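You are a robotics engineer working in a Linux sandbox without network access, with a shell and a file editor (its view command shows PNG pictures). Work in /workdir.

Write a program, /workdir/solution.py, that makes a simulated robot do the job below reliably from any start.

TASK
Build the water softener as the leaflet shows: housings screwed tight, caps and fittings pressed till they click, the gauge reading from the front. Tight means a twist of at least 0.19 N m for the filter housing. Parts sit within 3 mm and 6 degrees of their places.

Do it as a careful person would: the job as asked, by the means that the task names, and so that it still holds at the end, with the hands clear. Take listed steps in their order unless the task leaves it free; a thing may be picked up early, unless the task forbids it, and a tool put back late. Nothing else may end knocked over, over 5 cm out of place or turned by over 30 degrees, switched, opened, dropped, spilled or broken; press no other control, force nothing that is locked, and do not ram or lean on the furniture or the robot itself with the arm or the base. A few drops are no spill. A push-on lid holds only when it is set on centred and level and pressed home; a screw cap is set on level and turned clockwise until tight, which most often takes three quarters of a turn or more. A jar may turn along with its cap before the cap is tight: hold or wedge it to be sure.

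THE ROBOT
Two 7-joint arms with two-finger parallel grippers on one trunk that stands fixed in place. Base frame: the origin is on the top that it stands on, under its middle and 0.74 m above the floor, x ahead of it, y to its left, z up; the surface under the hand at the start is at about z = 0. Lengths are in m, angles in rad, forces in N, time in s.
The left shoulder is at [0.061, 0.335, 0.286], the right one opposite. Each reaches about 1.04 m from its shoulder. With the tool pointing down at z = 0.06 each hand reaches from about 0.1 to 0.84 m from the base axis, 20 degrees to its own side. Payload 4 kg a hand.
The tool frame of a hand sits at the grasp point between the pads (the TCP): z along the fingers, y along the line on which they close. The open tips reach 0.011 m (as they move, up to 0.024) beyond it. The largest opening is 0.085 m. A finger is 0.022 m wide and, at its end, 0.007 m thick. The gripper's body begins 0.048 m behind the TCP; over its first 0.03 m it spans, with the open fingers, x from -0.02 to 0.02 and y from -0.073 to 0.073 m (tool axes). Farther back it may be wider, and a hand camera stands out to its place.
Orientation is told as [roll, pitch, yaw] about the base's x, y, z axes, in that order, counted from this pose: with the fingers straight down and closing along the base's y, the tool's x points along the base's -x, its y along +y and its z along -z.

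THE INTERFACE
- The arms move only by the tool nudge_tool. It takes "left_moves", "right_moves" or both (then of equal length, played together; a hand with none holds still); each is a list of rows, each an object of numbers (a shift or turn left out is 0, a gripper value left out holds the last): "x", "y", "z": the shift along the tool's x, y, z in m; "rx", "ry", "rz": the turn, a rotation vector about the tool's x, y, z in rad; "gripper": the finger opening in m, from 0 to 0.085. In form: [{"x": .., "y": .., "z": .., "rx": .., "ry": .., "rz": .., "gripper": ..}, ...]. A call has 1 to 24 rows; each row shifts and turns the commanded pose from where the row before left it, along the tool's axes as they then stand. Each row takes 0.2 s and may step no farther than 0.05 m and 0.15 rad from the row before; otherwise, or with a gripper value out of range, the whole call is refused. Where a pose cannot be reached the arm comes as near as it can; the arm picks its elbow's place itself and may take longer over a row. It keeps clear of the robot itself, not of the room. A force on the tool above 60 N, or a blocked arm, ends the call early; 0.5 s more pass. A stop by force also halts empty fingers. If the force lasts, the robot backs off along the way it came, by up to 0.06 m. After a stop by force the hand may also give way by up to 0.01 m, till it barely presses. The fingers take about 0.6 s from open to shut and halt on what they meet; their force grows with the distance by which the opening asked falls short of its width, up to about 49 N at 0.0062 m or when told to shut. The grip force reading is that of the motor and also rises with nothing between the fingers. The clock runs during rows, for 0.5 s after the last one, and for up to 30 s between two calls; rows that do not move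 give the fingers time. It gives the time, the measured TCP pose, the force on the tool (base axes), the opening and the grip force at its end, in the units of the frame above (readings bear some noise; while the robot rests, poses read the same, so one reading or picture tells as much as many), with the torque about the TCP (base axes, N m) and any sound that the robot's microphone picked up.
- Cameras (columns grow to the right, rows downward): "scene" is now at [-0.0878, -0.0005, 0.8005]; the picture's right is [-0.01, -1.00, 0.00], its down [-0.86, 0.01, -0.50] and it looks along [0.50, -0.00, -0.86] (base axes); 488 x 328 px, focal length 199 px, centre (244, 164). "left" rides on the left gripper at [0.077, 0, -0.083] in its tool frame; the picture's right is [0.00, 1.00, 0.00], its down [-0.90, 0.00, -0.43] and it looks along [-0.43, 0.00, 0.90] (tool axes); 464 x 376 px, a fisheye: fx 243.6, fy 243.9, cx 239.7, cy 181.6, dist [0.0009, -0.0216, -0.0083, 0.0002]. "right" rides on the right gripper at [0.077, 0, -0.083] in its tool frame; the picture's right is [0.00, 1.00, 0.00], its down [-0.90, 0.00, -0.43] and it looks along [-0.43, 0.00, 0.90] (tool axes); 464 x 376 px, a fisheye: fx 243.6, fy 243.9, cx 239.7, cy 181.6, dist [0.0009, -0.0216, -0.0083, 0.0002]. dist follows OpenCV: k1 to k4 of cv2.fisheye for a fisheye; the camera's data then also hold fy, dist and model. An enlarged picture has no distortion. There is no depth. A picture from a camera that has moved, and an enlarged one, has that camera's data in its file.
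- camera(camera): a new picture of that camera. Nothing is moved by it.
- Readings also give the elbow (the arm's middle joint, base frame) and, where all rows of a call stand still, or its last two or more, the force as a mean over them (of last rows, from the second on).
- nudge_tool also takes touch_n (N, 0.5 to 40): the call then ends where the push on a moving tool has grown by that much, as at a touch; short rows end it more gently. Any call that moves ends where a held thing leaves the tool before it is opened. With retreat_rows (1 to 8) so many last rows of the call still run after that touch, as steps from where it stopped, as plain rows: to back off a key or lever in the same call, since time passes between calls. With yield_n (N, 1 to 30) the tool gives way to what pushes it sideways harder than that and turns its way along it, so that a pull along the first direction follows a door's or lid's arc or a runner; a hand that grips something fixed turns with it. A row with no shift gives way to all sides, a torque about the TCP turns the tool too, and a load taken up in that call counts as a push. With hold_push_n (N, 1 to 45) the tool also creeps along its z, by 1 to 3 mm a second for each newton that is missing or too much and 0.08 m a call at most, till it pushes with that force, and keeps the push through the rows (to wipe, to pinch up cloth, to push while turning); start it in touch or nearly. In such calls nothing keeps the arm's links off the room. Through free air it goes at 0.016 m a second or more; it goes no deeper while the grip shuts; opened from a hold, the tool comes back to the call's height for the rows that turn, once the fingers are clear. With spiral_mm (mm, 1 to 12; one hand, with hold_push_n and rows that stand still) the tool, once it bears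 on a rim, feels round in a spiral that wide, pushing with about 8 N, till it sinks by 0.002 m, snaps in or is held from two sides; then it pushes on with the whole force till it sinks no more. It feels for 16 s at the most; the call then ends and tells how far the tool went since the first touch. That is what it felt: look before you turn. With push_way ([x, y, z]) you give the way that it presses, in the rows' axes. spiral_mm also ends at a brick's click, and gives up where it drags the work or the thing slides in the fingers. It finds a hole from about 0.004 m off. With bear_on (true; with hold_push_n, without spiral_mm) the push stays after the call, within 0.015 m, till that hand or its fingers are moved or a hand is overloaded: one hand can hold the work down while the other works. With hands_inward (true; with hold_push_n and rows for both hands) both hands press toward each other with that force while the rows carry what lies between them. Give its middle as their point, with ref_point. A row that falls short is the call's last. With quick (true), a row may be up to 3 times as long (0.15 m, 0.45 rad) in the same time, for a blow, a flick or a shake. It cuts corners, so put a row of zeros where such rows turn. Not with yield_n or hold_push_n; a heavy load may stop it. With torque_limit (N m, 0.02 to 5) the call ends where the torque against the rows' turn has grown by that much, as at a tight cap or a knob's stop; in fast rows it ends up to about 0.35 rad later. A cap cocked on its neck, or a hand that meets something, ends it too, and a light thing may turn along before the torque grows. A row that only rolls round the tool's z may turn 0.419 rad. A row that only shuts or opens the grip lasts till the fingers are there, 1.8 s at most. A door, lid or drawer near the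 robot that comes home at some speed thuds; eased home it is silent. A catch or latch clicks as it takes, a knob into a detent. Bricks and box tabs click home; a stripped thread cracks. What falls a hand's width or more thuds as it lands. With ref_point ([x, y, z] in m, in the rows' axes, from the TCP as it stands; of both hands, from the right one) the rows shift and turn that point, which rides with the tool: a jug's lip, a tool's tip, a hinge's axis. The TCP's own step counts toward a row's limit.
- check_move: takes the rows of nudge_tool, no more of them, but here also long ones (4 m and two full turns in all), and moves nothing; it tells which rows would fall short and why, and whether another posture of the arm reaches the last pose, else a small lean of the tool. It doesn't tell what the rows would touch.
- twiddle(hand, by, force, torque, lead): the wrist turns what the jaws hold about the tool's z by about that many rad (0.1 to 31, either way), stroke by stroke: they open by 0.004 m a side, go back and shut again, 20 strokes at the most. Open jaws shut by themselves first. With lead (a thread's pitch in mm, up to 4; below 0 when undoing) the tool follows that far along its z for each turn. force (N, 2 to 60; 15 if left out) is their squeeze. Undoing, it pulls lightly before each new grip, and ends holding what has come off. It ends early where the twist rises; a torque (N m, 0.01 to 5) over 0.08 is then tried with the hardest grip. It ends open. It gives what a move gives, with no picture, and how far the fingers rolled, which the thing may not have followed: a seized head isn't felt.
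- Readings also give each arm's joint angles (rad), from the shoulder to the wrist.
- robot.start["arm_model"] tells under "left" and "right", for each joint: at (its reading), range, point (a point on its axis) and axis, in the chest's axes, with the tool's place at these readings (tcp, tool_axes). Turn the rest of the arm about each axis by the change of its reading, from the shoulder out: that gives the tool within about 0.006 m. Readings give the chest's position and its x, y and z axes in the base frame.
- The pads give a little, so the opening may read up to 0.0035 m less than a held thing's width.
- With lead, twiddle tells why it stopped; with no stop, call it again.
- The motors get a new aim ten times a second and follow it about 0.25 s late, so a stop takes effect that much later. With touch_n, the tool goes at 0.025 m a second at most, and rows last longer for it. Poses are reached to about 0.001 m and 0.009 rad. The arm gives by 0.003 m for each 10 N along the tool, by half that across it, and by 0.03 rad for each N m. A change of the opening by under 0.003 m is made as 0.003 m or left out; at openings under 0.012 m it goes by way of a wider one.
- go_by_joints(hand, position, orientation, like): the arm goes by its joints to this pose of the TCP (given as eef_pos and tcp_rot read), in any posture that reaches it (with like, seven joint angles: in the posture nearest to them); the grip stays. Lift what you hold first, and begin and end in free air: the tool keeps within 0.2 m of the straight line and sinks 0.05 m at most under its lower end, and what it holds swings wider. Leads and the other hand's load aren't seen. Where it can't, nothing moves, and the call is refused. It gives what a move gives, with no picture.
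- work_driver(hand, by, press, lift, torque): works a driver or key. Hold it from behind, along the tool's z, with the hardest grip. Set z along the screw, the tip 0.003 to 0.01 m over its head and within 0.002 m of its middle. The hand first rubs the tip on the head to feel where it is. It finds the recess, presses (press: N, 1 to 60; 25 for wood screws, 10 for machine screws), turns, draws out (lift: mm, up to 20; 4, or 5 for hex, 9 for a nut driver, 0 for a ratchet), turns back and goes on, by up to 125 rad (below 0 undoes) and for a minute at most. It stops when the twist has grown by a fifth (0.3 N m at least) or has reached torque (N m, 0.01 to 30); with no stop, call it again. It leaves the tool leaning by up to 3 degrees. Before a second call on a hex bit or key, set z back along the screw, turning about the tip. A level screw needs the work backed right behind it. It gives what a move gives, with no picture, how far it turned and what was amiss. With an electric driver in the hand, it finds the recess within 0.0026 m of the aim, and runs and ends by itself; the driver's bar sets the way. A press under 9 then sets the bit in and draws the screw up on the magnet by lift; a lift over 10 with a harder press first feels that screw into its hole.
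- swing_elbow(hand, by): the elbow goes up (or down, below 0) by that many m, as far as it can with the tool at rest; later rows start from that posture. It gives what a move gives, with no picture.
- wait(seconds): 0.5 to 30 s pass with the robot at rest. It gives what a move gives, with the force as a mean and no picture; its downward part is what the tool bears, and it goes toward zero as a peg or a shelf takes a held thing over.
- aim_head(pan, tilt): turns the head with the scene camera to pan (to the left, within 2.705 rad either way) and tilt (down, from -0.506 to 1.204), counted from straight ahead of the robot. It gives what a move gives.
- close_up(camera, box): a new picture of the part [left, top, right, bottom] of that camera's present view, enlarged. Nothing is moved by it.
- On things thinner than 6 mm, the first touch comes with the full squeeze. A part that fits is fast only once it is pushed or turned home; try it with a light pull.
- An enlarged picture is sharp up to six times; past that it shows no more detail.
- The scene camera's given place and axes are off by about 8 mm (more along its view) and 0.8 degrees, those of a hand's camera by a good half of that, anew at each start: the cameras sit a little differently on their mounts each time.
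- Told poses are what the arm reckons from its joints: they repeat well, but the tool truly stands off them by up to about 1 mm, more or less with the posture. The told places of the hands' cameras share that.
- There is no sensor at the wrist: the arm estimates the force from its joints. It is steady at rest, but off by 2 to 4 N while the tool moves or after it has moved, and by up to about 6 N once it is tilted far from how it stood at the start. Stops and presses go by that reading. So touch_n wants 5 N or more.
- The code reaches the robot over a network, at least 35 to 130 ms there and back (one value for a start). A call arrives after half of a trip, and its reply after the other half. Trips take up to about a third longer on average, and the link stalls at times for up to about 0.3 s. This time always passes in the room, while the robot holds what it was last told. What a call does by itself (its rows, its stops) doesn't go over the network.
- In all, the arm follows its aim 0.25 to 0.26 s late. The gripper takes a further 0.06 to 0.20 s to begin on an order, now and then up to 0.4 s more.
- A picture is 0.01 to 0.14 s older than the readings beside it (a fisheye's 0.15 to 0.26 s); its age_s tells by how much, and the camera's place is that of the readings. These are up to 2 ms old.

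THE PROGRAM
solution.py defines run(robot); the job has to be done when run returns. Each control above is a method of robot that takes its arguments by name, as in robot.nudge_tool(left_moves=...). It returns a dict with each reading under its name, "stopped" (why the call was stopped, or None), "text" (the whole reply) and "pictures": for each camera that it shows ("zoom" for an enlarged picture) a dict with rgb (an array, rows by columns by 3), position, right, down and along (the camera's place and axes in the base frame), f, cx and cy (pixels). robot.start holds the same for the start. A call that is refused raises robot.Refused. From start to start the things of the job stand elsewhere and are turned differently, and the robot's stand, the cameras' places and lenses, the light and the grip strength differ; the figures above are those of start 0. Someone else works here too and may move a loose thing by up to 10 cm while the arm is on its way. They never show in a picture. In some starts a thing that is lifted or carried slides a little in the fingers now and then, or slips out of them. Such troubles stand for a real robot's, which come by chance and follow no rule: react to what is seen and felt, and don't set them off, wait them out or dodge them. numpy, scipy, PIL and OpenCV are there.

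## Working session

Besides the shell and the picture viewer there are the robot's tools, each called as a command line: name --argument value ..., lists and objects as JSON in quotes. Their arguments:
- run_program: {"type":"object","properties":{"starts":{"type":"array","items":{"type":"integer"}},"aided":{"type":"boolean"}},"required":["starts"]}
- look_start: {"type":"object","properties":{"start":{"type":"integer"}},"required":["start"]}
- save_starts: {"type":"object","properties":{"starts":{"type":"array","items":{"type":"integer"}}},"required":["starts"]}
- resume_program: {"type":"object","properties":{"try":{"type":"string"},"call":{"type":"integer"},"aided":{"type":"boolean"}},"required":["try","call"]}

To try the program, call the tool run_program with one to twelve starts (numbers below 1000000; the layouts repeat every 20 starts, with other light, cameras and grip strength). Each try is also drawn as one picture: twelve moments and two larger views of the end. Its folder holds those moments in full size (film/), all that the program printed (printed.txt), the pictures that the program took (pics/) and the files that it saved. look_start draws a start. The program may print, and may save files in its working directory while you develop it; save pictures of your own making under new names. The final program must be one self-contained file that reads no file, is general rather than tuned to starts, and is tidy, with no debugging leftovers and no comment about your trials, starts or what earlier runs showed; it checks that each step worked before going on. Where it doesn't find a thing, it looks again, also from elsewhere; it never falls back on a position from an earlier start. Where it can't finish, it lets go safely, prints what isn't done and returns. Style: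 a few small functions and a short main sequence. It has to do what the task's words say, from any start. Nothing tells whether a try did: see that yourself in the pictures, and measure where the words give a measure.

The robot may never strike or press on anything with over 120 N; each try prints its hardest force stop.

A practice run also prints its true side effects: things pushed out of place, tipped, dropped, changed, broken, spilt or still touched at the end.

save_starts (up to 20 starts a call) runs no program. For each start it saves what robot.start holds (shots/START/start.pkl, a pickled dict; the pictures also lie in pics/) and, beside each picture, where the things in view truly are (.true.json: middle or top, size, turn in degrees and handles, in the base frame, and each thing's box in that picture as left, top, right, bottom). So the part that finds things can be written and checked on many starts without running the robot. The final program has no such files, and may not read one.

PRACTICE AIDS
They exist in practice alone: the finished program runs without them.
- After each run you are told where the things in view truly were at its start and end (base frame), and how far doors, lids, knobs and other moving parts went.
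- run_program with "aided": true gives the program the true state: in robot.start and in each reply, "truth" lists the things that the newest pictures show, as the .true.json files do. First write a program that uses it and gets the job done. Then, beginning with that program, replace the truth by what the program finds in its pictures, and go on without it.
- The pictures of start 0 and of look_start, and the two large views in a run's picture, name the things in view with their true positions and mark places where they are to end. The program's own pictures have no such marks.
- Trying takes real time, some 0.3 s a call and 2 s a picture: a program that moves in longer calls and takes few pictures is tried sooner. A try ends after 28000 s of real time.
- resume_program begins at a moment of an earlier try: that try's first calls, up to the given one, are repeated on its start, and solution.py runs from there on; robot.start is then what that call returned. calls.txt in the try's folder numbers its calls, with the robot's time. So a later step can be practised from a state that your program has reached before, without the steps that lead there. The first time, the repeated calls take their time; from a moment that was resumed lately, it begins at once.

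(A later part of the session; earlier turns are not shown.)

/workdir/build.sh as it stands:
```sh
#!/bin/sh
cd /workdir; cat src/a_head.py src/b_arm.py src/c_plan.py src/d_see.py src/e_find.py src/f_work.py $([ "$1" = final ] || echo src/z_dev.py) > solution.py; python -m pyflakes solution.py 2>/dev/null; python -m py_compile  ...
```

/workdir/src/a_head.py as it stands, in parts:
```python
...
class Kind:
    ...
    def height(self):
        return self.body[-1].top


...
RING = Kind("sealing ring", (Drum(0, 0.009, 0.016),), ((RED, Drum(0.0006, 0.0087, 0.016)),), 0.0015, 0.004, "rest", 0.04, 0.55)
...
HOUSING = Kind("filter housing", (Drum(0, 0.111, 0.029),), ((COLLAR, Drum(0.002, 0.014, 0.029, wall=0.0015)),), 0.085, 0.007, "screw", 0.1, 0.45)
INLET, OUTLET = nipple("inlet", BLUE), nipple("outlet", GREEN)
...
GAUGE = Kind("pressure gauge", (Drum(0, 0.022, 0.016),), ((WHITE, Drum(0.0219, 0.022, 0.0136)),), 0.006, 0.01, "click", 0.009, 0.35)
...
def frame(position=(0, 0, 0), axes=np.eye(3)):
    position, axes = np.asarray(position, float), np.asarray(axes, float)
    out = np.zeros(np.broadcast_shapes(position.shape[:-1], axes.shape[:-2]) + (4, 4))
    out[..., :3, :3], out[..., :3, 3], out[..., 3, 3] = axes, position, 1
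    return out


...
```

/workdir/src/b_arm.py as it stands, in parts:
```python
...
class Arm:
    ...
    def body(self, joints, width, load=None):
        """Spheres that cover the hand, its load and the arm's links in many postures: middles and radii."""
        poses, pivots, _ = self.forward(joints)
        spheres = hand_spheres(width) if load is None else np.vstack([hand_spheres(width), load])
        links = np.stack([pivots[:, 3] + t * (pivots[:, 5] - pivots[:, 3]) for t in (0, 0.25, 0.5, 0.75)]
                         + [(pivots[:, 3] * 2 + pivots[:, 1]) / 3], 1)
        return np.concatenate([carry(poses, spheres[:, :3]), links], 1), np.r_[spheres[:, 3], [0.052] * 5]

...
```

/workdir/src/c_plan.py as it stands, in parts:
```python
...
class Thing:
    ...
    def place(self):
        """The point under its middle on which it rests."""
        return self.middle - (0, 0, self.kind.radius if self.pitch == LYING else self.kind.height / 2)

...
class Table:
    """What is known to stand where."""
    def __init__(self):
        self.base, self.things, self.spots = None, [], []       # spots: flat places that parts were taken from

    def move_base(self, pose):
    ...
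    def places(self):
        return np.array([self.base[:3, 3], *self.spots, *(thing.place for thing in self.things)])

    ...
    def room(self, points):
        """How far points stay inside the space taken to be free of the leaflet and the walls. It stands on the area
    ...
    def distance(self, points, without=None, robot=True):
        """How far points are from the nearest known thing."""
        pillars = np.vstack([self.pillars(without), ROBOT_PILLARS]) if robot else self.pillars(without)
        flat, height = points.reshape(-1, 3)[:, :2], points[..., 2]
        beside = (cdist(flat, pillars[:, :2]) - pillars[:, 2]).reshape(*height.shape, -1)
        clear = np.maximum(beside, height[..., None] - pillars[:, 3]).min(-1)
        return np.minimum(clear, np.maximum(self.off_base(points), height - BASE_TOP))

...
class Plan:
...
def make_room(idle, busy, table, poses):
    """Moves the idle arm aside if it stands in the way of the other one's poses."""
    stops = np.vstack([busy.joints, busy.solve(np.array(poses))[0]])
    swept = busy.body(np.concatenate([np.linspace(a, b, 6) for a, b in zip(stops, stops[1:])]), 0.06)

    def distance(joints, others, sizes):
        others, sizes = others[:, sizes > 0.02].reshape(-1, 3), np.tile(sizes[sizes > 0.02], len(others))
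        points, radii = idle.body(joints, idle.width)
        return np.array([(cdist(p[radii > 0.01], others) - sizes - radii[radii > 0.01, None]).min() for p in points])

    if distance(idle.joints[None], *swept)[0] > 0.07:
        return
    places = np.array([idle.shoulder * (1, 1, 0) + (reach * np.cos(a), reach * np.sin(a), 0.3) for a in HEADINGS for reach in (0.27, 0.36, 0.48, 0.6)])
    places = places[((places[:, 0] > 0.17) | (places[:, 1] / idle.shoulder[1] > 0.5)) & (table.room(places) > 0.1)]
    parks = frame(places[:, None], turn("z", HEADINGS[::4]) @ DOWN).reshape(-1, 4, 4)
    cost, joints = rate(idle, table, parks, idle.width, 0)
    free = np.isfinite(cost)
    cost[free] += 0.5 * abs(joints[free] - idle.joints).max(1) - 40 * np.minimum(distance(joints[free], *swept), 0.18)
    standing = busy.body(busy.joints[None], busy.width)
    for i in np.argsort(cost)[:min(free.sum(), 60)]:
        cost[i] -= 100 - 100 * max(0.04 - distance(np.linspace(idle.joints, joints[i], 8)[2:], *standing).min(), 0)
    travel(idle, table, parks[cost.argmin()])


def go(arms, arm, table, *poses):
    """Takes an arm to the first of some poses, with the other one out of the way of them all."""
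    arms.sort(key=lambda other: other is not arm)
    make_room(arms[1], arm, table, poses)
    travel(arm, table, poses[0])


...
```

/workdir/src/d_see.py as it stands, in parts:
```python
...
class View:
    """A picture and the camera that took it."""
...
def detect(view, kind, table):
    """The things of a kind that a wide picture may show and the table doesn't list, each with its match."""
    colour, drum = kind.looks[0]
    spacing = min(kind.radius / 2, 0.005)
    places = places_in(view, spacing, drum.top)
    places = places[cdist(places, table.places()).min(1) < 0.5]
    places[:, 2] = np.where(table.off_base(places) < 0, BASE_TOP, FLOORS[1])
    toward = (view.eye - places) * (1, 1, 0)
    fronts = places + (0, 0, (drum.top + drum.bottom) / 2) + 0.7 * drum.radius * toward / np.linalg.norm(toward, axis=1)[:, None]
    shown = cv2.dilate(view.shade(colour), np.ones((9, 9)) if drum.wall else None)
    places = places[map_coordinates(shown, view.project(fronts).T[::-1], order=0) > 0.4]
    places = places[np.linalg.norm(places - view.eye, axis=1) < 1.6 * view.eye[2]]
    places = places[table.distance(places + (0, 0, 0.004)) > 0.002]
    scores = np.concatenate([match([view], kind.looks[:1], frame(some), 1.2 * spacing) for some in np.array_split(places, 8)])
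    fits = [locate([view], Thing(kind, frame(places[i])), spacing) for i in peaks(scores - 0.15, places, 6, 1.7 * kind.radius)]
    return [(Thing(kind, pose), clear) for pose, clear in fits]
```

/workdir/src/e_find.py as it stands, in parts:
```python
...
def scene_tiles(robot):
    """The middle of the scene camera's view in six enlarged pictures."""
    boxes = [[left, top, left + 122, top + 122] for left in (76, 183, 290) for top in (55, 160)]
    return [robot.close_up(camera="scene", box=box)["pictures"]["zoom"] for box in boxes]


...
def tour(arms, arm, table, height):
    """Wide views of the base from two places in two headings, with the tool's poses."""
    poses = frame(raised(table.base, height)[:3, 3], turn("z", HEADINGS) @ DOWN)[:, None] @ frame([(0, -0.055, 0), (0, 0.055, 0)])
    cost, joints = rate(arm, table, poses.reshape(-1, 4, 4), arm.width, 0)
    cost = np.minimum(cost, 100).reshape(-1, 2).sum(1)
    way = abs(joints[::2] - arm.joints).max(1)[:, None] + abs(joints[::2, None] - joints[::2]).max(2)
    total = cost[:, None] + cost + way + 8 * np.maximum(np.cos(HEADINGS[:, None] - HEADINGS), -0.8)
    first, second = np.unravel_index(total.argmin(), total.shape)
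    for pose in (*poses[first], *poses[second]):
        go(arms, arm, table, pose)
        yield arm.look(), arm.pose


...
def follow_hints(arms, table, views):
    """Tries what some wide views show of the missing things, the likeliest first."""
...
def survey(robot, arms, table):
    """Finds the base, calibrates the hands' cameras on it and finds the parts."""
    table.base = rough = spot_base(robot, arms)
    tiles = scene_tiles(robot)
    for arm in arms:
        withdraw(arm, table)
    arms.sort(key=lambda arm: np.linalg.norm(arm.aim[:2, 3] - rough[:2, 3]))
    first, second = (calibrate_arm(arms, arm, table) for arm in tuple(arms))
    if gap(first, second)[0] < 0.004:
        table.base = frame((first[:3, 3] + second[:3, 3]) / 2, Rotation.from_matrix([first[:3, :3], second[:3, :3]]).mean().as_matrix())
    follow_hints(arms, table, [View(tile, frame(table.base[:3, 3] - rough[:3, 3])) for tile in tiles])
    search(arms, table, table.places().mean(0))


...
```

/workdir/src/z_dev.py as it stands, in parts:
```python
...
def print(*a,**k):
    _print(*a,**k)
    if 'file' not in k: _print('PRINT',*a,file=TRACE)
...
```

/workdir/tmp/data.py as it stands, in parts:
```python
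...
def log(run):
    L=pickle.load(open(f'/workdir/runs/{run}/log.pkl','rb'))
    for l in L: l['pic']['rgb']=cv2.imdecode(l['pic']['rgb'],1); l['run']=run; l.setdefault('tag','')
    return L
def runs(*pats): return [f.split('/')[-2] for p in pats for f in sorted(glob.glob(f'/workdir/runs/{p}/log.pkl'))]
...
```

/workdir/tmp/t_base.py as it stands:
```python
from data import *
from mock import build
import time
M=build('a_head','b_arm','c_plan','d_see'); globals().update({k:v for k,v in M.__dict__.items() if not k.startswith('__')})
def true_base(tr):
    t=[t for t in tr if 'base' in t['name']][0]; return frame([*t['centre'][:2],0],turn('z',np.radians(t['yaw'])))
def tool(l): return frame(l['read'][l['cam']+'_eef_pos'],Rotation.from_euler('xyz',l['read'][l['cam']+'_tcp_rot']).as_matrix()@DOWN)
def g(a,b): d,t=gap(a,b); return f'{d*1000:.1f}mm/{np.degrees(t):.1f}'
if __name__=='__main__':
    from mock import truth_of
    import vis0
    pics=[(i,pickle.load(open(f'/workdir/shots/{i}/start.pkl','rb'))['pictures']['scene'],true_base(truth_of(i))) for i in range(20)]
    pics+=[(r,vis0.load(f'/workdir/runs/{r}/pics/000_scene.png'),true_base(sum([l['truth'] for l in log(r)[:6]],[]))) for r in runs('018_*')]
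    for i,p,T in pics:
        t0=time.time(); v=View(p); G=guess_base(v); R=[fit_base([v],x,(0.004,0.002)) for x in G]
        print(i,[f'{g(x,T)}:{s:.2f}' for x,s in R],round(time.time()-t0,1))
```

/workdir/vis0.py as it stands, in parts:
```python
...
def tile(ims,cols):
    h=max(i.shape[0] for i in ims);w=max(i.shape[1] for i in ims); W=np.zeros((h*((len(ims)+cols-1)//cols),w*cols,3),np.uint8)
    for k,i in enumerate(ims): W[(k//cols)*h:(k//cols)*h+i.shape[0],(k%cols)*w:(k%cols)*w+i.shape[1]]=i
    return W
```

run_program --starts '[1,22,27,35]' --aided true

```text
start 1: the program crashed; ended at 64 s after 34 calls; force stops 0; side effects: none; picture: runs/020_start1/film.png
truly, at the start (base frame, m): softener base middle [0.345, 0.15, 0.043], turned -90.0 degrees; sealing ring middle [0.265, 0.415, 0.009], turned -90.0 degrees; sediment cartridge middle [0.395, 0.415, 0.041], turned -90.0 degrees; sealing ring middle [0.265, 0.49, 0.009], turned -90.0 degrees; resin cartridge middle [0.395, 0.49, 0.041], turned -90.0 degrees; sealing ring middle [0.265, 0.565, 0.009], turned -90.0 degrees; carbon cartridge middle [0.395, 0.565, 0.041], turned -90.0 degrees; cartridge cap middle [0.327, 0.415, 0.011], turned -90.0 degrees; filter housing middle [0.412, -0.162, 0.06], turned -87.0 degrees; cartridge cap middle [0.327, 0.49, 0.011], turned -90.0 degrees; filter housing middle [0.428, -0.253, 0.06], turned -87.0 degrees; cartridge cap middle [0.327, 0.565, 0.011], turned -90.0 degrees; filter housing middle [0.509, -0.181, 0.06], turned -87.0 degrees; inlet nipple middle [0.161, -0.01, 0.009], turned 118.0 degrees; outlet nipple middle [0.227, 0.043, 0.009], turned 39.0 degrees; pressure gauge middle [0.328, -0.267, 0.015], turned -87.0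 degrees
truly, at the end (base frame, m): softener base middle [0.345, 0.15, 0.043], turned -90.0 degrees; sealing ring middle [0.265, 0.415, 0.009], turned -90.0 degrees; sediment cartridge middle [0.395, 0.415, 0.041], turned -90.0 degrees; sealing ring middle [0.265, 0.49, 0.009], turned -90.0 degrees; resin cartridge middle [0.395, 0.49, 0.041], turned -90.0 degrees; sealing ring middle [0.265, 0.565, 0.009], turned -90.0 degrees; carbon cartridge middle [0.395, 0.565, 0.041], turned -90.0 degrees; filter housing middle [0.412, -0.162, 0.06], turned -87.0 degrees; filter housing middle [0.428, -0.253, 0.06], turned -87.0 degrees; filter housing middle [0.509, -0.181, 0.06], turned -87.0 degrees; inlet nipple middle [0.161, -0.01, 0.009], turned 118.0 degrees; outlet nipple middle [0.227, 0.043, 0.009], turned 39.0 degrees; pressure gauge middle [0.328, -0.267, 0.015], turned -87.0 degrees; blending knob middle [0.362, -0.323, 0.014], turned -87.0 degrees; leaflet middle [0.572, 0.142, 0.133], turned -88.0 degrees; parts tray middle [0.375, 0.49, 0.006], turned -90.0 degrees
Traceback (most recent call last):
  File "solution.py", line 1284, in run
    try: _run(Spy(robot))
         ~~~~^^^^^^^^^^^^
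  File "solution.py", line 1203, in run
    survey(robot, arms, table)
    ~~~~~~^^^^^^^^^^^^^^^^^^^^
  File "solution.py", line 890, in survey
    follow_hints(arms, table, [View(tile, frame(table.base[:3, 3] - rough[:3, 3])) for tile in tiles])
    ~~~~~~~~~~~~^^^^^^^^^^^^^^^^^^^^^^^^^^^^^^^^^^^^^^^^^^^^^^^^^^^^^^^^^^^^^^^^^^^^^^^^^^^^^^^^^^^^^^
  File "solution.py", line 848, in follow_hints
    for view in views for hint, clear in detect(view, kind, table)]
                                         ~~~~~~^^^^^^^^^^^^^^^^^^^
  File "solution.py", line 746, in detect
    places = places[table.distance(places + (0, 0, 0.004)) > 0.002]
                    ~~~~~~~~~~~~~~^^^^^^^^^^^^^^^^^^^^^^^^
  File "solution.py", line 362, in distance
    beside = (cdist(flat, pillars[:, :2]) - pillars[:, 2]).reshape(*height.shape, -1)
ValueError: cannot reshape array of size 0 into shape (0,newaxis)

start 22: the program ran to its end; ended at 41 s after 28 calls; force stops 0; side effects: none; picture: runs/020_start22/film.png
truly, at the start (base frame, m): softener base middle [0.433, -0.192, 0.043], turned -175.0 degrees; sealing ring middle [0.177, -0.014, 0.009], turned -45.0 degrees; sediment cartridge middle [0.269, 0.078, 0.041], turned -45.0 degrees; sealing ring middle [0.124, 0.039, 0.009], turned -45.0 degrees; resin cartridge middle [0.216, 0.131, 0.041], turned -45.0 degrees; sealing ring middle [0.071, 0.092, 0.009], turned -45.0 degrees; carbon cartridge middle [0.163, 0.184, 0.041], turned -45.0 degrees; cartridge cap middle [0.221, 0.03, 0.011], turned -45.0 degrees; filter housing middle [0.685, -0.311, 0.06], turned -48.0 degrees; cartridge cap middle [0.168, 0.083, 0.011], turned -45.0 degrees; filter housing middle [0.754, -0.373, 0.06], turned -48.0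 degrees; cartridge cap middle [0.115, 0.136, 0.011], turned -45.0 degrees; filter housing middle [0.773, -0.266, 0.06], turned -48.0 degrees; inlet nipple middle [0.47, -0.479, 0.009], turned -19.0 degrees; outlet nipple middle [0.523, -0.454, 0.009], turned -176.0 degrees; pressure gauge middle [0.684, -0.445, 0.015], turned -48.0 degrees
truly, at the end (base frame, m): softener base middle [0.433, -0.192, 0.043], turned -175.0 degrees; sealing ring middle [0.177, -0.014, 0.009], turned -45.0 degrees; sediment cartridge middle [0.269, 0.078, 0.041], turned -45.0 degrees; sealing ring middle [0.124, 0.039, 0.009], turned -45.0 degrees; resin cartridge middle [0.216, 0.131, 0.041], turned -45.0 degrees; sealing ring middle [0.071, 0.092, 0.009], turned -45.0 degrees; carbon cartridge middle [0.163, 0.184, 0.041], turned -45.0 degrees; cartridge cap middle [0.221, 0.03, 0.011], turned -45.0 degrees; filter housing middle [0.685, -0.311, 0.06], turned -48.0 degrees; cartridge cap middle [0.168, 0.083, 0.011], turned -45.0 degrees; filter housing middle [0.754, -0.373, 0.06], turned -48.0 degrees; cartridge cap middle [0.115, 0.136, 0.011], turned -45.0 degrees; filter housing middle [0.773, -0.266, 0.06], turned -48.0 degrees; inlet nipple middle [0.47, -0.479, 0.009], turned -19.0 degrees; outlet nipple middle [0.523, -0.454, 0.009], turned -176.0 degrees; pressure gauge middle [0.684, -0.445, 0.015], turned -48.0 degrees
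Stopped, as the arm did not get there. Not done: sealing ring, sealing ring, sealing ring, sediment cartridge, resin cartridge, carbon cartridge, cartridge cap, cartridge cap, cartridge cap, filter housing, filter housing, filter housing, inlet nipple, outlet nipple, blending knob, pressure gauge.

start 27: the program crashed; ended at 64 s after 34 calls; force stops 0; side effects: none; picture: runs/020_start27/film.png
truly, at the start (base frame, m): softener base middle [0.393, 0.164, 0.043], turned 72.0 degrees; sealing ring middle [0.552, 0.389, 0.009], turned -135.0 degrees; sediment cartridge middle [0.643, 0.297, 0.041], turned -135.0 degrees; sealing ring middle [0.605, 0.442, 0.009], turned -135.0 degrees; resin cartridge middle [0.697, 0.35, 0.041], turned -135.0 degrees; sealing ring middle [0.658, 0.495, 0.009], turned -135.0 degrees; carbon cartridge middle [0.75, 0.403, 0.041], turned -135.0 degrees; cartridge cap middle [0.595, 0.345, 0.011], turned -135.0 degrees; filter housing middle [0.219, -0.078, 0.06], turned -126.0 degrees; cartridge cap middle [0.648, 0.398, 0.011], turned -135.0 degrees; filter housing middle [0.173, -0.158, 0.06], turned -126.0 degrees; cartridge cap middle [0.701, 0.451, 0.011], turned -135.0 degrees; filter housing middle [0.281, -0.154, 0.06], turned -126.0 degrees; inlet nipple middle [0.152, 0.144, 0.009], turned 76.0 degrees; outlet nipple middle [0.132, 0.013, 0.012], turned -50.0 degrees; pressure gauge middle [0.087, -0.105, 0.015], turned -126.0 degrees
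truly, at the end (base frame, m): softener base middle [0.393, 0.164, 0.043], turned 72.0 degrees; sealing ring middle [0.552, 0.389, 0.009], turned -135.0 degrees; sediment cartridge middle [0.643, 0.297, 0.041], turned -135.0 degrees; sealing ring middle [0.605, 0.442, 0.009], turned -135.0 degrees; resin cartridge middle [0.697, 0.35, 0.041], turned -135.0 degrees; sealing ring middle [0.658, 0.495, 0.009], turned -135.0 degrees; cartridge cap middle [0.595, 0.345, 0.011], turned -135.0 degrees; filter housing middle [0.219, -0.078, 0.06], turned -126.0 degrees; cartridge cap middle [0.648, 0.398, 0.011], turned -135.0 degrees; filter housing middle [0.173, -0.158, 0.06], turned -126.0 degrees; filter housing middle [0.281, -0.154, 0.06], turned -126.0 degrees; inlet nipple middle [0.152, 0.144, 0.009], turned 76.0 degrees; outlet nipple middle [0.132, 0.013, 0.012], turned -50.0 degrees; pressure gauge middle [0.087, -0.105, 0.015], turned -126.0 degrees; blending knob middle [0.077, -0.169, 0.014], turned -126.0 degrees; leaflet middle [0.59, -0.025, 0.133], turned -135.0 degrees
Traceback (most recent call last):
  File "solution.py", line 1284, in run
    try: _run(Spy(robot))
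         ~~~~^^^^^^^^^^^^
  File "solution.py", line 1203, in run
    survey(robot, arms, table)
    ~~~~~~^^^^^^^^^^^^^^^^^^^^
  File "solution.py", line 890, in survey
    follow_hints(arms, table, [View(tile, frame(table.base[:3, 3] - rough[:3, 3])) for tile in tiles])
    ~~~~~~~~~~~~^^^^^^^^^^^^^^^^^^^^^^^^^^^^^^^^^^^^^^^^^^^^^^^^^^^^^^^^^^^^^^^^^^^^^^^^^^^^^^^^^^^^^^
  File "solution.py", line 848, in follow_hints
    for view in views for hint, clear in detect(view, kind, table)]
                                         ~~~~~~^^^^^^^^^^^^^^^^^^^
  File "solution.py", line 746, in detect
    places = places[table.distance(places + (0, 0, 0.004)) > 0.002]
                    ~~~~~~~~~~~~~~^^^^^^^^^^^^^^^^^^^^^^^^
  File "solution.py", line 362, in distance
    beside = (cdist(flat, pillars[:, :2]) - pillars[:, 2]).reshape(*height.shape, -1)
ValueError: cannot reshape array of size 0 into shape (0,newaxis)

start 35: the program crashed; ended at 61 s after 36 calls; force stops 0; side effects: none; picture: runs/020_start35/film.png
truly, at the start (base frame, m): softener base middle [0.209, 0.033, 0.043], turned -112.0 degrees; sealing ring middle [0.165, 0.315, 0.009], turned -90.0 degrees; sediment cartridge middle [0.295, 0.315, 0.041], turned -90.0 degrees; sealing ring middle [0.165, 0.39, 0.009], turned -90.0 degrees; resin cartridge middle [0.295, 0.39, 0.041], turned -90.0 degrees; sealing ring middle [0.165, 0.465, 0.009], turned -90.0 degrees; carbon cartridge middle [0.295, 0.465, 0.041], turned -90.0 degrees; cartridge cap middle [0.227, 0.315, 0.011], turned -90.0 degrees; filter housing middle [0.265, -0.22, 0.06], turned -90.0 degrees; cartridge cap middle [0.227, 0.39, 0.011], turned -90.0 degrees; filter housing middle [0.275, -0.312, 0.06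], turned -90.0 degrees; cartridge cap middle [0.227, 0.465, 0.011], turned -90.0 degrees; filter housing middle [0.36, -0.245, 0.06], turned -90.0 degrees; inlet nipple middle [0.048, -0.241, 0.009], turned -38.0 degrees; outlet nipple middle [0.199, -0.222, 0.013], turned 28.0 degrees; pressure gauge middle [0.175, -0.32, 0.015], turned -90.0 degrees
truly, at the end (base frame, m): softener base middle [0.209, 0.033, 0.043], turned -112.0 degrees; sealing ring middle [0.165, 0.315, 0.009], turned -90.0 degrees; sediment cartridge middle [0.295, 0.315, 0.041], turned -90.0 degrees; sealing ring middle [0.165, 0.39, 0.009], turned -90.0 degrees; resin cartridge middle [0.295, 0.39, 0.041], turned -90.0 degrees; sealing ring middle [0.165, 0.465, 0.009], turned -90.0 degrees; carbon cartridge middle [0.295, 0.465, 0.041], turned -90.0 degrees; cartridge cap middle [0.227, 0.315, 0.011], turned -90.0 degrees; filter housing middle [0.265, -0.22, 0.06], turned -90.0 degrees; cartridge cap middle [0.227, 0.39, 0.011], turned -90.0 degrees; filter housing middle [0.275, -0.312, 0.06], turned -90.0 degrees; cartridge cap middle [0.227, 0.465, 0.011], turned -90.0 degrees; filter housing middle [0.36, -0.245, 0.06], turned -90.0 degrees; inlet nipple middle [0.048, -0.241, 0.009], turned -38.0 degrees; outlet nipple middle [0.199, -0.222, 0.013], turned 28.0 degrees; pressure gauge middle [0.175, -0.32, 0.015], turned -90.0 degrees
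Traceback (most recent call last):
  File "solution.py", line 1284, in run
    try: _run(Spy(robot))
         ~~~~^^^^^^^^^^^^
  File "solution.py", line 1203, in run
    survey(robot, arms, table)
    ~~~~~~^^^^^^^^^^^^^^^^^^^^
  File "solution.py", line 890, in survey
    follow_hints(arms, table, [View(tile, frame(table.base[:3, 3] - rough[:3, 3])) for tile in tiles])
    ~~~~~~~~~~~~^^^^^^^^^^^^^^^^^^^^^^^^^^^^^^^^^^^^^^^^^^^^^^^^^^^^^^^^^^^^^^^^^^^^^^^^^^^^^^^^^^^^^^
  File "solution.py", line 848, in follow_hints
    for view in views for hint, clear in detect(view, kind, table)]
                                         ~~~~~~^^^^^^^^^^^^^^^^^^^
  File "solution.py", line 746, in detect
    places = places[table.distance(places + (0, 0, 0.004)) > 0.002]
                    ~~~~~~~~~~~~~~^^^^^^^^^^^^^^^^^^^^^^^^
  File "solution.py", line 362, in distance
    beside = (cdist(flat, pillars[:, :2]) - pillars[:, 2]).reshape(*height.shape, -1)
ValueError: cannot reshape array of size 0 into shape (0,newaxis)
```

```bash
cd /workdir && cut -c1-250 runs/020_start22/trace.txt | tail -32; grep -h -E "calibrate|find_base" runs/020_start{1,27,35}/trace.txt
```

```text
    find_base 0.80 [ 0.4326 -0.1941] -175.0
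1   picture 0 scene_tiles<survey scene [76, 55, 198, 177]
2   picture 1 scene_tiles<survey scene [76, 160, 198, 282]
3   picture 2 scene_tiles<survey scene [183, 55, 305, 177]
4   picture 3 scene_tiles<survey scene [183, 160, 305, 282]
5   picture 4 scene_tiles<survey scene [290, 55, 412, 177]
6   picture 5 scene_tiles<survey scene [290, 160, 412, 282]
7 2.6 L slide<withdraw<survey  [0.4582, 0.0389, 0.3627] [-0.002, -0.001, 0.002] F [-0.3, -0.2, -0.1] w 0.0852 0.1  
8 4.6 R slide<withdraw<survey  [0.3224, -0.3195, 0.3384] [0.0, -0.002, 0.0] F [0.6, -0.9, 1.0] w 0.0852 0.0  
9 10.9 R swing<travel<go<tour {'off': 0.04} [0.4804, -0.2216, 0.1794] [0.004, 0.0, 1.046] F [-1.4, -0.9, -0.4] w 0.0852 0.0  
11   picture 6 look<tour<calibrate_arm<survey right 
12 13.4 R swing<travel<go<tour {'off': 0.02} [0.3841, -0.1663, 0.1805] [-0.004, -0.002, 1.045] F [0.0, -0.8, 0.9] w 0.0852 0.1  
14   picture 7 look<tour<calibrate_arm<survey right 
15 17.4 L swing<travel<make_room<go {'off': 0.09} [0.1947, 0.0966, 0.3003] [0.002, -0.004, -0.001] F [0.8, -0.6, 1.4] w 0.0852 0.0  
16 25.6 R swing<travel<go<tour {'off': 0.01} [0.4046, -0.1464, 0.1806] [0.0, -0.002, -2.618] F [-1.4, -0.3, -0.3] w 0.0852 0.2  
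18   picture 8 look<tour<calibrate_arm<survey right 
19 28.2 R swing<travel<go<tour {'off': 0.01} [0.4602, -0.2423, 0.1805] [-0.002, -0.002, -2.62] F [-2.0, 2.2, 2.4] w 0.0852 0.0  
21   picture 9 look<tour<calibrate_arm<survey right 
    find_base 0.73 [ 0.4336 -0.1921] -174.0 | true [0.433, -0.192] -175.0
    find_base 0.83 [ 0.4356 -0.1941] -175.0 | true [0.433, -0.192] -175.0
    calibrate 26 0.13 [ 0.4346 -0.1914] -175.1 | true [0.433, -0.192] -175.0
22 34.0 R swing<travel<make_room<go {'off': 0.02} [0.5237, -0.2054, 0.2998] [-0.004, 0.0, -2.098] F [0.4, -0.7, 0.6] w 0.0852 0.1  
23 38.3 L swing<travel<go<tour {'off': 0.06} [0.4204, -0.244, 0.18] [0.0, 0.0, -0.258] F [-2.1, 2.3, 2.5] w 0.0852 0.0  
25   picture 10 look<tour<calibrate_arm<survey left 
  REFUSED swing<travel<make_room<go right {'position': [-0.174, -0.195, 0.3], 'orientation': [0.0, 0.0, 0.0], 'like': [2.618, -0.07, 0.0, 1.951, 0.0, 1.261, 0.524]} it found no way there; nothing moved
  REFUSED swing<travel<make_room<go right {'position': [0.343, -0.006, 0.309], 'orientation': [-0.001, -0.001, -1.573], 'like': [0.837, 0.299, -0.017, 1.493, 0.005, 1.351, 0.714]} it found no way there; nothing moved
PRINT Stopped, as the arm did not get there. Not done: sealing ring, sealing ring, sealing ring, sediment cartridge, resin cartridge, carbon cartridge, cartridge cap, cartridge cap, cartridge cap, filter housing, filter housing, filter housing, inlet
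26 40.8 L slide<rise  [0.42, -0.2439, 0.2391] [0.0, 0.0, -0.258] F [-0.1, 0.2, 2.2] w 0.0852 0.0  
real 38.3744740486145 cpu 4.699116798
    find_base 0.69 [0.344 0.158] -89.0
11   picture 6 look<tour<calibrate_arm<survey right 
15   picture 7 look<tour<calibrate_arm<survey right 
18   picture 8 look<tour<calibrate_arm<survey right 
21   picture 9 look<tour<calibrate_arm<survey right 
    find_base 0.72 [0.345 0.147] -90.0 | true [0.345, 0.15] -90.0
    find_base 0.74 [0.346 0.153] -90.0 | true [0.345, 0.15] -90.0
    calibrate 28 0.23 [0.3443 0.15  ] -90.0 | true [0.345, 0.15] -90.0
25   picture 10 look<tour<calibrate_arm<survey left 
28   picture 11 look<tour<calibrate_arm<survey left 
31   picture 12 look<tour<calibrate_arm<survey left 
34   picture 13 look<tour<calibrate_arm<survey left 
    find_base 0.67 [0.348 0.149] -90.0 | true [0.345, 0.15] -90.0
    find_base 0.74 [0.343 0.154] -90.0 | true [0.345, 0.15] -90.0
    calibrate 26 0.22 [0.3445 0.1498] -90.0 | true [0.345, 0.15] -90.0
    find_base 0.79 [0.3923 0.1644] 73.1
11   picture 6 look<tour<calibrate_arm<survey right 
15   picture 7 look<tour<calibrate_arm<survey right 
18   picture 8 look<tour<calibrate_arm<survey right 
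21   picture 9 look<tour<calibrate_arm<survey right 
    find_base 0.61 [0.3993 0.1664] 72.1 | true [0.393, 0.164] 72.0
    find_base 0.56 [0.388  0.1668] 71.9 | true [0.393, 0.164] 72.0
    calibrate 26 0.25 [0.3931 0.164 ] 72.3 | true [0.393, 0.164] 72.0
25   picture 10 look<tour<calibrate_arm<survey left 
28   picture 11 look<tour<calibrate_arm<survey left 
31   picture 12 look<tour<calibrate_arm<survey left 
34   picture 13 look<tour<calibrate_arm<survey left 
    find_base 0.72 [0.39   0.1648] 71.9 | true [0.393, 0.164] 72.0
    find_base 0.69 [0.394  0.1628] 71.9 | true [0.393, 0.164] 72.0
    calibrate 26 0.18 [0.3934 0.1632] 72.3 | true [0.393, 0.164] 72.0
    find_base 0.78 [0.2116 0.0298] -112.9
11   picture 6 look<tour<calibrate_arm<survey right 
14   picture 7 look<tour<calibrate_arm<survey right 
19   picture 8 look<tour<calibrate_arm<survey right 
23   picture 9 look<tour<calibrate_arm<survey right 
    find_base 0.84 [0.2096 0.0348] -112.9 | true [0.209, 0.033] -112.0
    find_base 0.84 [0.2077 0.0296] -112.1 | true [0.209, 0.033] -112.0
    calibrate 27 0.20 [0.2097 0.0328] -112.3 | true [0.209, 0.033] -112.0
27   picture 10 look<tour<calibrate_arm<survey left 
30   picture 11 look<tour<calibrate_arm<survey left 
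33   picture 12 look<tour<calibrate_arm<survey left 
36   picture 13 look<tour<calibrate_arm<survey left 
    find_base 0.79 [0.2046 0.0278] -112.9 | true [0.209, 0.033] -112.0
    find_base 0.78 [0.2166 0.0368] -112.9 | true [0.209, 0.033] -112.0
    calibrate 28 0.24 [0.2095 0.0342] -112.3 | true [0.209, 0.033] -112.0
```

```bash
cd /workdir && python - <<'E'
def sub(p,*pairs):
    s=open(p).read()
    for a,b in zip(pairs[::2],pairs[1::2]):
        assert s.count(a)==1,(p,a,s.count(a)); s=s.replace(a,b)
    open(p,'w').write(s)
open('tmp/ed.py','w').write('''def sub(p,*pairs):
    p='/workdir/src/'+p+'.py'; s=open(p).read()
    for a,b in zip(pairs[::2],pairs[1::2]):
        assert s.count(a)==1,(p,a,s.count(a)); s=s.replace(a,b)
    open(p,'w').write(s)
''')
sub('src/c_plan.py','.reshape(*height.shape, -1)','.reshape(*height.shape, len(pillars))',
'''        self.base, self.things, self.spots = None, [], []       # spots: flat places that parts were taken from
''','''        self.base, self.things = None, []
        self.spots = []         # flat places that parts were taken from
        self.glimpses = []      # places where the scene camera clearly showed a part
''',
'[self.base[:3, 3], *self.spots, *(thing','[self.base[:3, 3], *self.spots, *self.glimpses, *(thing',
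'''    def distance(joints, others, sizes):
        others, sizes = others[:, sizes > 0.02].reshape(-1, 3), np.tile(sizes[sizes > 0.02], len(others))
        points, radii = idle.body(joints, idle.width)
        return np.array([(cdist(p[radii > 0.01], others) - sizes - radii[radii > 0.01, None]).min() for p in points])

    if distance(idle.joints[None], *swept)[0] > 0.07:''','''    def distance(joints, others, sizes):
        """As seen from above, so that the arms never cross."""
        others, sizes = others[:, sizes > 0.02, :2].reshape(-1, 2), np.tile(sizes[sizes > 0.02], len(others))
        points, radii = idle.body(joints, idle.width)
        return np.array([(cdist(p[radii > 0.01, :2], others) - sizes - radii[radii > 0.01, None]).min() for p in points])

    if distance(idle.joints[None], *swept)[0] > 0.06:''',
'for reach in (0.27, 0.36, 0.48, 0.6)])','for reach in (0.2, 0.28, 0.38, 0.5)])',
'(table.room(places) > 0.1)]','(table.room(places) > 0.05)]')
sub('src/e_find.py','''    for pose in (*poses[first], *poses[second]):
        go(arms, arm, table, pose)
''','''    poses = [*poses[first], *poses[second]]
    for i in range(4):
        go(arms, arm, table, *poses[i:])
''',
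'''    tiles = scene_tiles(robot)
''','''    tiles = scene_tiles(robot)
    table.glimpses = [hint.place for tile, kind in product(tiles, (RING, HOUSING))
                      for hint, clear in detect(View(tile), kind, table) if clear > 0.65 and hint.pitch == 0]
''',
'''    follow_hints(arms, table, [View(tile, frame(table.base[:3, 3] - rough[:3, 3])) for tile in tiles])
''','''    follow_hints(arms, table, [View(tile, frame(table.base[:3, 3] - rough[:3, 3])) for tile in tiles])
    table.glimpses = []
''')
sub('src/d_see.py','    places = places[cdist(places, table.places()).min(1) < 0.5]','    places = places[cdist(places, table.places()).min(1) < 0.55]')
E
./build.sh; cd tmp; cat > t_sane.py <<'E'
from t_base import *
for r in runs('018_start22'):
    L=log(r); tb=Table(); tb.base=true_base(sum([l['truth'] for l in L],[]))
    for l in L[:7]:
        for k in (RING,HOUSING,INLET,GAUGE): print(k.name,[(t.place.round(3).tolist(),round(float(c),2)) for t,c in detect(View(l['pic']),k,tb) if c>0.6])
E
python t_sane.py | grep -v '\[\]' | cut -c1-200
```

```text
pressure gauge [([0.838, 0.18, 0.004], 0.61)]
filter housing [([0.686, -0.31, 0.004], 0.82), ([0.773, -0.264, 0.004], 0.79)]
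pressure gauge [([0.689, -0.445, 0.004], 0.85)]
filter housing [([0.686, -0.309, 0.004], 0.81)]
pressure gauge [([0.689, -0.445, 0.004], 0.83)]
sealing ring [([0.066, 0.087, 0.004], 0.81)]
sealing ring [([0.066, 0.087, 0.004], 0.81), ([0.12, 0.035, 0.004], 0.8), ([0.174, -0.018, 0.004], 0.78)]
```

run_program --starts '[1,22,35]' --aided true

```text
start 1: the program ran to its end; ended at 1515 s after 840 calls; force stops 1, the hardest at 72 N; side effects: none; picture: runs/021_start1/film.png
truly, at the start (base frame, m): softener base middle [0.345, 0.15, 0.043], turned -90.0 degrees; sealing ring middle [0.265, 0.415, 0.009], turned -90.0 degrees; sediment cartridge middle [0.395, 0.415, 0.041], turned -90.0 degrees; sealing ring middle [0.265, 0.49, 0.009], turned -90.0 degrees; resin cartridge middle [0.395, 0.49, 0.041], turned -90.0 degrees; sealing ring middle [0.265, 0.565, 0.009], turned -90.0 degrees; carbon cartridge middle [0.395, 0.565, 0.041], turned -90.0 degrees; cartridge cap middle [0.327, 0.415, 0.011], turned -90.0 degrees; filter housing middle [0.412, -0.162, 0.06], turned -87.0 degrees; cartridge cap middle [0.327, 0.49, 0.011], turned -90.0 degrees; filter housing middle [0.428, -0.253, 0.06], turned -87.0 degrees; cartridge cap middle [0.327, 0.565, 0.011], turned -90.0 degrees; filter housing middle [0.509, -0.181, 0.06], turned -87.0 degrees; inlet nipple middle [0.161, -0.01, 0.009], turned 118.0 degrees; outlet nipple middle [0.227, 0.043, 0.009], turned 39.0 degrees; pressure gauge middle [0.328, -0.267, 0.015], turned -87.0 degrees
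truly, at the end (base frame, m): softener base middle [0.342, 0.154, 0.043], turned -91.0 degrees; sediment cartridge middle [0.371, 0.243, 0.092], turned -136.0 degrees; resin cartridge middle [0.369, 0.153, 0.092], turned -151.0 degrees; sealing ring middle [0.367, 0.063, 0.051], turned 108.0 degrees; carbon cartridge middle [0.367, 0.063, 0.092], turned 179.0 degrees; cartridge cap middle [0.371, 0.243, 0.128], turned -106.0 degrees; filter housing middle [0.372, 0.243, 0.09], turned -71.0 degrees; cartridge cap middle [0.369, 0.153, 0.128], turned -151.0 degrees; filter housing middle [0.368, 0.063, 0.09], turned -64.0 degrees; cartridge cap middle [0.367, 0.063, 0.128], turned -139.0 degrees; filter housing middle [0.37, 0.153, 0.09], turned -11.0 degrees; inlet nipple middle [0.302, 0.27, 0.056], turned -115.0 degrees; outlet nipple middle [0.296, 0.04, 0.056], turned 83.0 degrees; pressure gauge middle [0.328, -0.267, 0.015], turned -87.0 degrees; blending knob middle [0.328, 0.49, 0.017], turned -161.0 degrees; parts tray middle [0.374, 0.491, 0.006], turned -90.0 degrees
sealing ring: it did not go on to its seat
cartridge cap: it did not go on to its seat
inlet nipple: it needs another grasp
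inlet nipple: it needs another grasp
outlet nipple: it needs another grasp
outlet nipple: it needs another grasp
blending knob: it did not go on to its seat
blending knob: it did not go on to its seat
solution.py:1282: RuntimeWarning: invalid value encountered in arccos
  watch('next_move',lambda r,arms,tb,th,*a:note('== plan',th.kind.name,r[0].arm.side,'final' if r[1] else 'aside',f'cost {r[0].cost:.1f} width {r[0].width} lean {np.arccos(-(th.pose@r[0].grasp)[2,2]):.2f} {np.arccos(np.clip(-(r[0].goal@r[0].grasp)[2,2],-1,1)):.2f}',r[0].goal[:3,3],f'cpu {time.process_time():.0f}'))
blending knob: it did not go on to its seat
blending knob: it did not go on to its seat
blending knob: it needs another grasp
blending knob: it is no longer where it was
blending knob: it is no longer where it was
blending knob: it is no longer where it was
blending knob: it needs another grasp
blending knob: it is no longer where it was
Stopped, as the blending knob could not be fitted. Not done: blending knob, pressure gauge.

start 22: the program ran to its end; ended at 1436 s after 847 calls; force stops 0; side effects: none; picture: runs/021_start22/film.png
truly, at the start (base frame, m): softener base middle [0.433, -0.192, 0.043], turned -175.0 degrees; sealing ring middle [0.177, -0.014, 0.009], turned -45.0 degrees; sediment cartridge middle [0.269, 0.078, 0.041], turned -45.0 degrees; sealing ring middle [0.124, 0.039, 0.009], turned -45.0 degrees; resin cartridge middle [0.216, 0.131, 0.041], turned -45.0 degrees; sealing ring middle [0.071, 0.092, 0.009], turned -45.0 degrees; carbon cartridge middle [0.163, 0.184, 0.041], turned -45.0 degrees; cartridge cap middle [0.221, 0.03, 0.011], turned -45.0 degrees; filter housing middle [0.685, -0.311, 0.06], turned -48.0 degrees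; cartridge cap middle [0.168, 0.083, 0.011], turned -45.0 degrees; filter housing middle [0.754, -0.373, 0.06], turned -48.0 degrees; cartridge cap middle [0.115, 0.136, 0.011], turned -45.0 degrees; filter housing middle [0.773, -0.266, 0.06], turned -48.0 degrees; inlet nipple middle [0.47, -0.479, 0.009], turned -19.0 degrees; outlet nipple middle [0.523, -0.454, 0.009], turned -176.0 degrees; pressure gauge middle [0.684, -0.445, 0.015], turned -48.0 degrees
truly, at the end (base frame, m): softener base middle [0.433, -0.192, 0.043], turned -175.0 degrees; sealing ring middle [0.524, -0.212, 0.051], turned -148.0 degrees; sediment cartridge middle [0.524, -0.212, 0.092], turned 3.0 degrees; sealing ring middle [0.435, -0.219, 0.051], turned -129.0 degrees; resin cartridge middle [0.435, -0.219, 0.092], turned -100.0 degrees; sealing ring middle [0.345, -0.228, 0.051], turned -103.0 degrees; carbon cartridge middle [0.345, -0.228, 0.092], turned -157.0 degrees; cartridge cap middle [0.524, -0.212, 0.128], turned -54.0 degrees; filter housing middle [0.525, -0.212, 0.09], turned -58.0 degrees; cartridge cap middle [0.435, -0.219, 0.128], turned -100.0 degrees; filter housing middle [0.345, -0.228, 0.09], turned -93.0 degrees; cartridge cap middle [0.345, -0.228, 0.128], turned -56.0 degrees; filter housing middle [0.435, -0.22, 0.09], turned -56.0 degrees; inlet nipple middle [0.687, -0.324, 0.013], turned -90.0 degrees; outlet nipple middle [0.523, -0.454, 0.009], turned -176.0 degrees; pressure gauge middle [0.684, -0.445, 0.015], turned -48.0 degrees
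sealing ring: it did not go on to its seat
sealing ring: it needs another grasp
sealing ring: the arm did not get there
sealing ring: it did not go on to its seat
sediment cartridge: it did not go on to its seat
sediment cartridge: it did not go on to its seat
sediment cartridge: it did not go on to its seat
sediment cartridge: it did not go on to its seat
sediment cartridge: it did not go on to its seat
filter housing: it slipped out of the fingers
Stopped, as the inlet nipple could not be fitted. Not done: inlet nipple, outlet nipple, blending knob, pressure gauge.

start 35: the program ran to its end; ended at 827 s after 581 calls; force stops 0; side effects: none; picture: runs/021_start35/film.png
truly, at the start (base frame, m): softener base middle [0.209, 0.033, 0.043], turned -112.0 degrees; sealing ring middle [0.165, 0.315, 0.009], turned -90.0 degrees; sediment cartridge middle [0.295, 0.315, 0.041], turned -90.0 degrees; sealing ring middle [0.165, 0.39, 0.009], turned -90.0 degrees; resin cartridge middle [0.295, 0.39, 0.041], turned -90.0 degrees; sealing ring middle [0.165, 0.465, 0.009], turned -90.0 degrees; carbon cartridge middle [0.295, 0.465, 0.041], turned -90.0 degrees; cartridge cap middle [0.227, 0.315, 0.011], turned -90.0 degrees; filter housing middle [0.265, -0.22, 0.06], turned -90.0 degrees; cartridge cap middle [0.227, 0.39, 0.011], turned -90.0 degrees; filter housing middle [0.275, -0.312, 0.06], turned -90.0 degrees; cartridge cap middle [0.227, 0.465, 0.011], turned -90.0 degrees; filter housing middle [0.36, -0.245, 0.06], turned -90.0 degrees; inlet nipple middle [0.048, -0.241, 0.009], turned -38.0 degrees; outlet nipple middle [0.199, -0.222, 0.013], turned 28.0 degrees; pressure gauge middle [0.175, -0.32, 0.015], turned -90.0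 degrees
truly, at the end (base frame, m): softener base middle [0.209, 0.033, 0.043], turned -112.0 degrees; sealing ring middle [0.269, 0.105, 0.051], turned -127.0 degrees; sediment cartridge middle [0.367, 0.244, 0.024], turned 136.0 degrees; sealing ring middle [0.235, 0.022, 0.051], turned -104.0 degrees; resin cartridge middle [0.235, 0.022, 0.092], turned 173.0 degrees; sealing ring middle [0.202, -0.061, 0.051], turned -82.0 degrees; carbon cartridge middle [0.201, -0.061, 0.092], turned 83.0 degrees; cartridge cap middle [0.227, 0.315, 0.011], turned -89.0 degrees; filter housing middle [0.265, -0.22, 0.06], turned -90.0 degrees; cartridge cap middle [0.227, 0.39, 0.011], turned -90.0 degrees; filter housing middle [0.275, -0.312, 0.06], turned -90.0 degrees; cartridge cap middle [0.227, 0.465, 0.011], turned -90.0 degrees; filter housing middle [0.36, -0.245, 0.06], turned -90.0 degrees; inlet nipple middle [0.048, -0.241, 0.009], turned -38.0 degrees; outlet nipple middle [0.199, -0.222, 0.013], turned 28.0 degrees; pressure gauge middle [0.175, -0.32, 0.015], turned -90.0 degrees
sediment cartridge: it did not go on to its seat
sediment cartridge: it did not go on to its seat
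solution.py:1282: RuntimeWarning: invalid value encountered in arccos
  watch('next_move',lambda r,arms,tb,th,*a:note('== plan',th.kind.name,r[0].arm.side,'final' if r[1] else 'aside',f'cost {r[0].cost:.1f} width {r[0].width} lean {np.arccos(-(th.pose@r[0].grasp)[2,2]):.2f} {np.arccos(np.clip(-(r[0].goal@r[0].grasp)[2,2],-1,1)):.2f}',r[0].goal[:3,3],f'cpu {time.process_time():.0f}'))
cartridge cap: there was nothing under it
cartridge cap: there was nothing under it
cartridge cap: there was nothing under it
cartridge cap: there was nothing under it
cartridge cap: there was nothing under it
cartridge cap: there was nothing under it
cartridge cap: there was nothing under it
cartridge cap: there was nothing under it
cartridge cap: there was nothing under it
cartridge cap: there was nothing under it
Stopped, as the cartridge cap could not be fitted. Not done: cartridge cap, cartridge cap, cartridge cap, filter housing, filter housing, filter housing, inlet nipple, outlet nipple, blending knob, pressure gauge.
```

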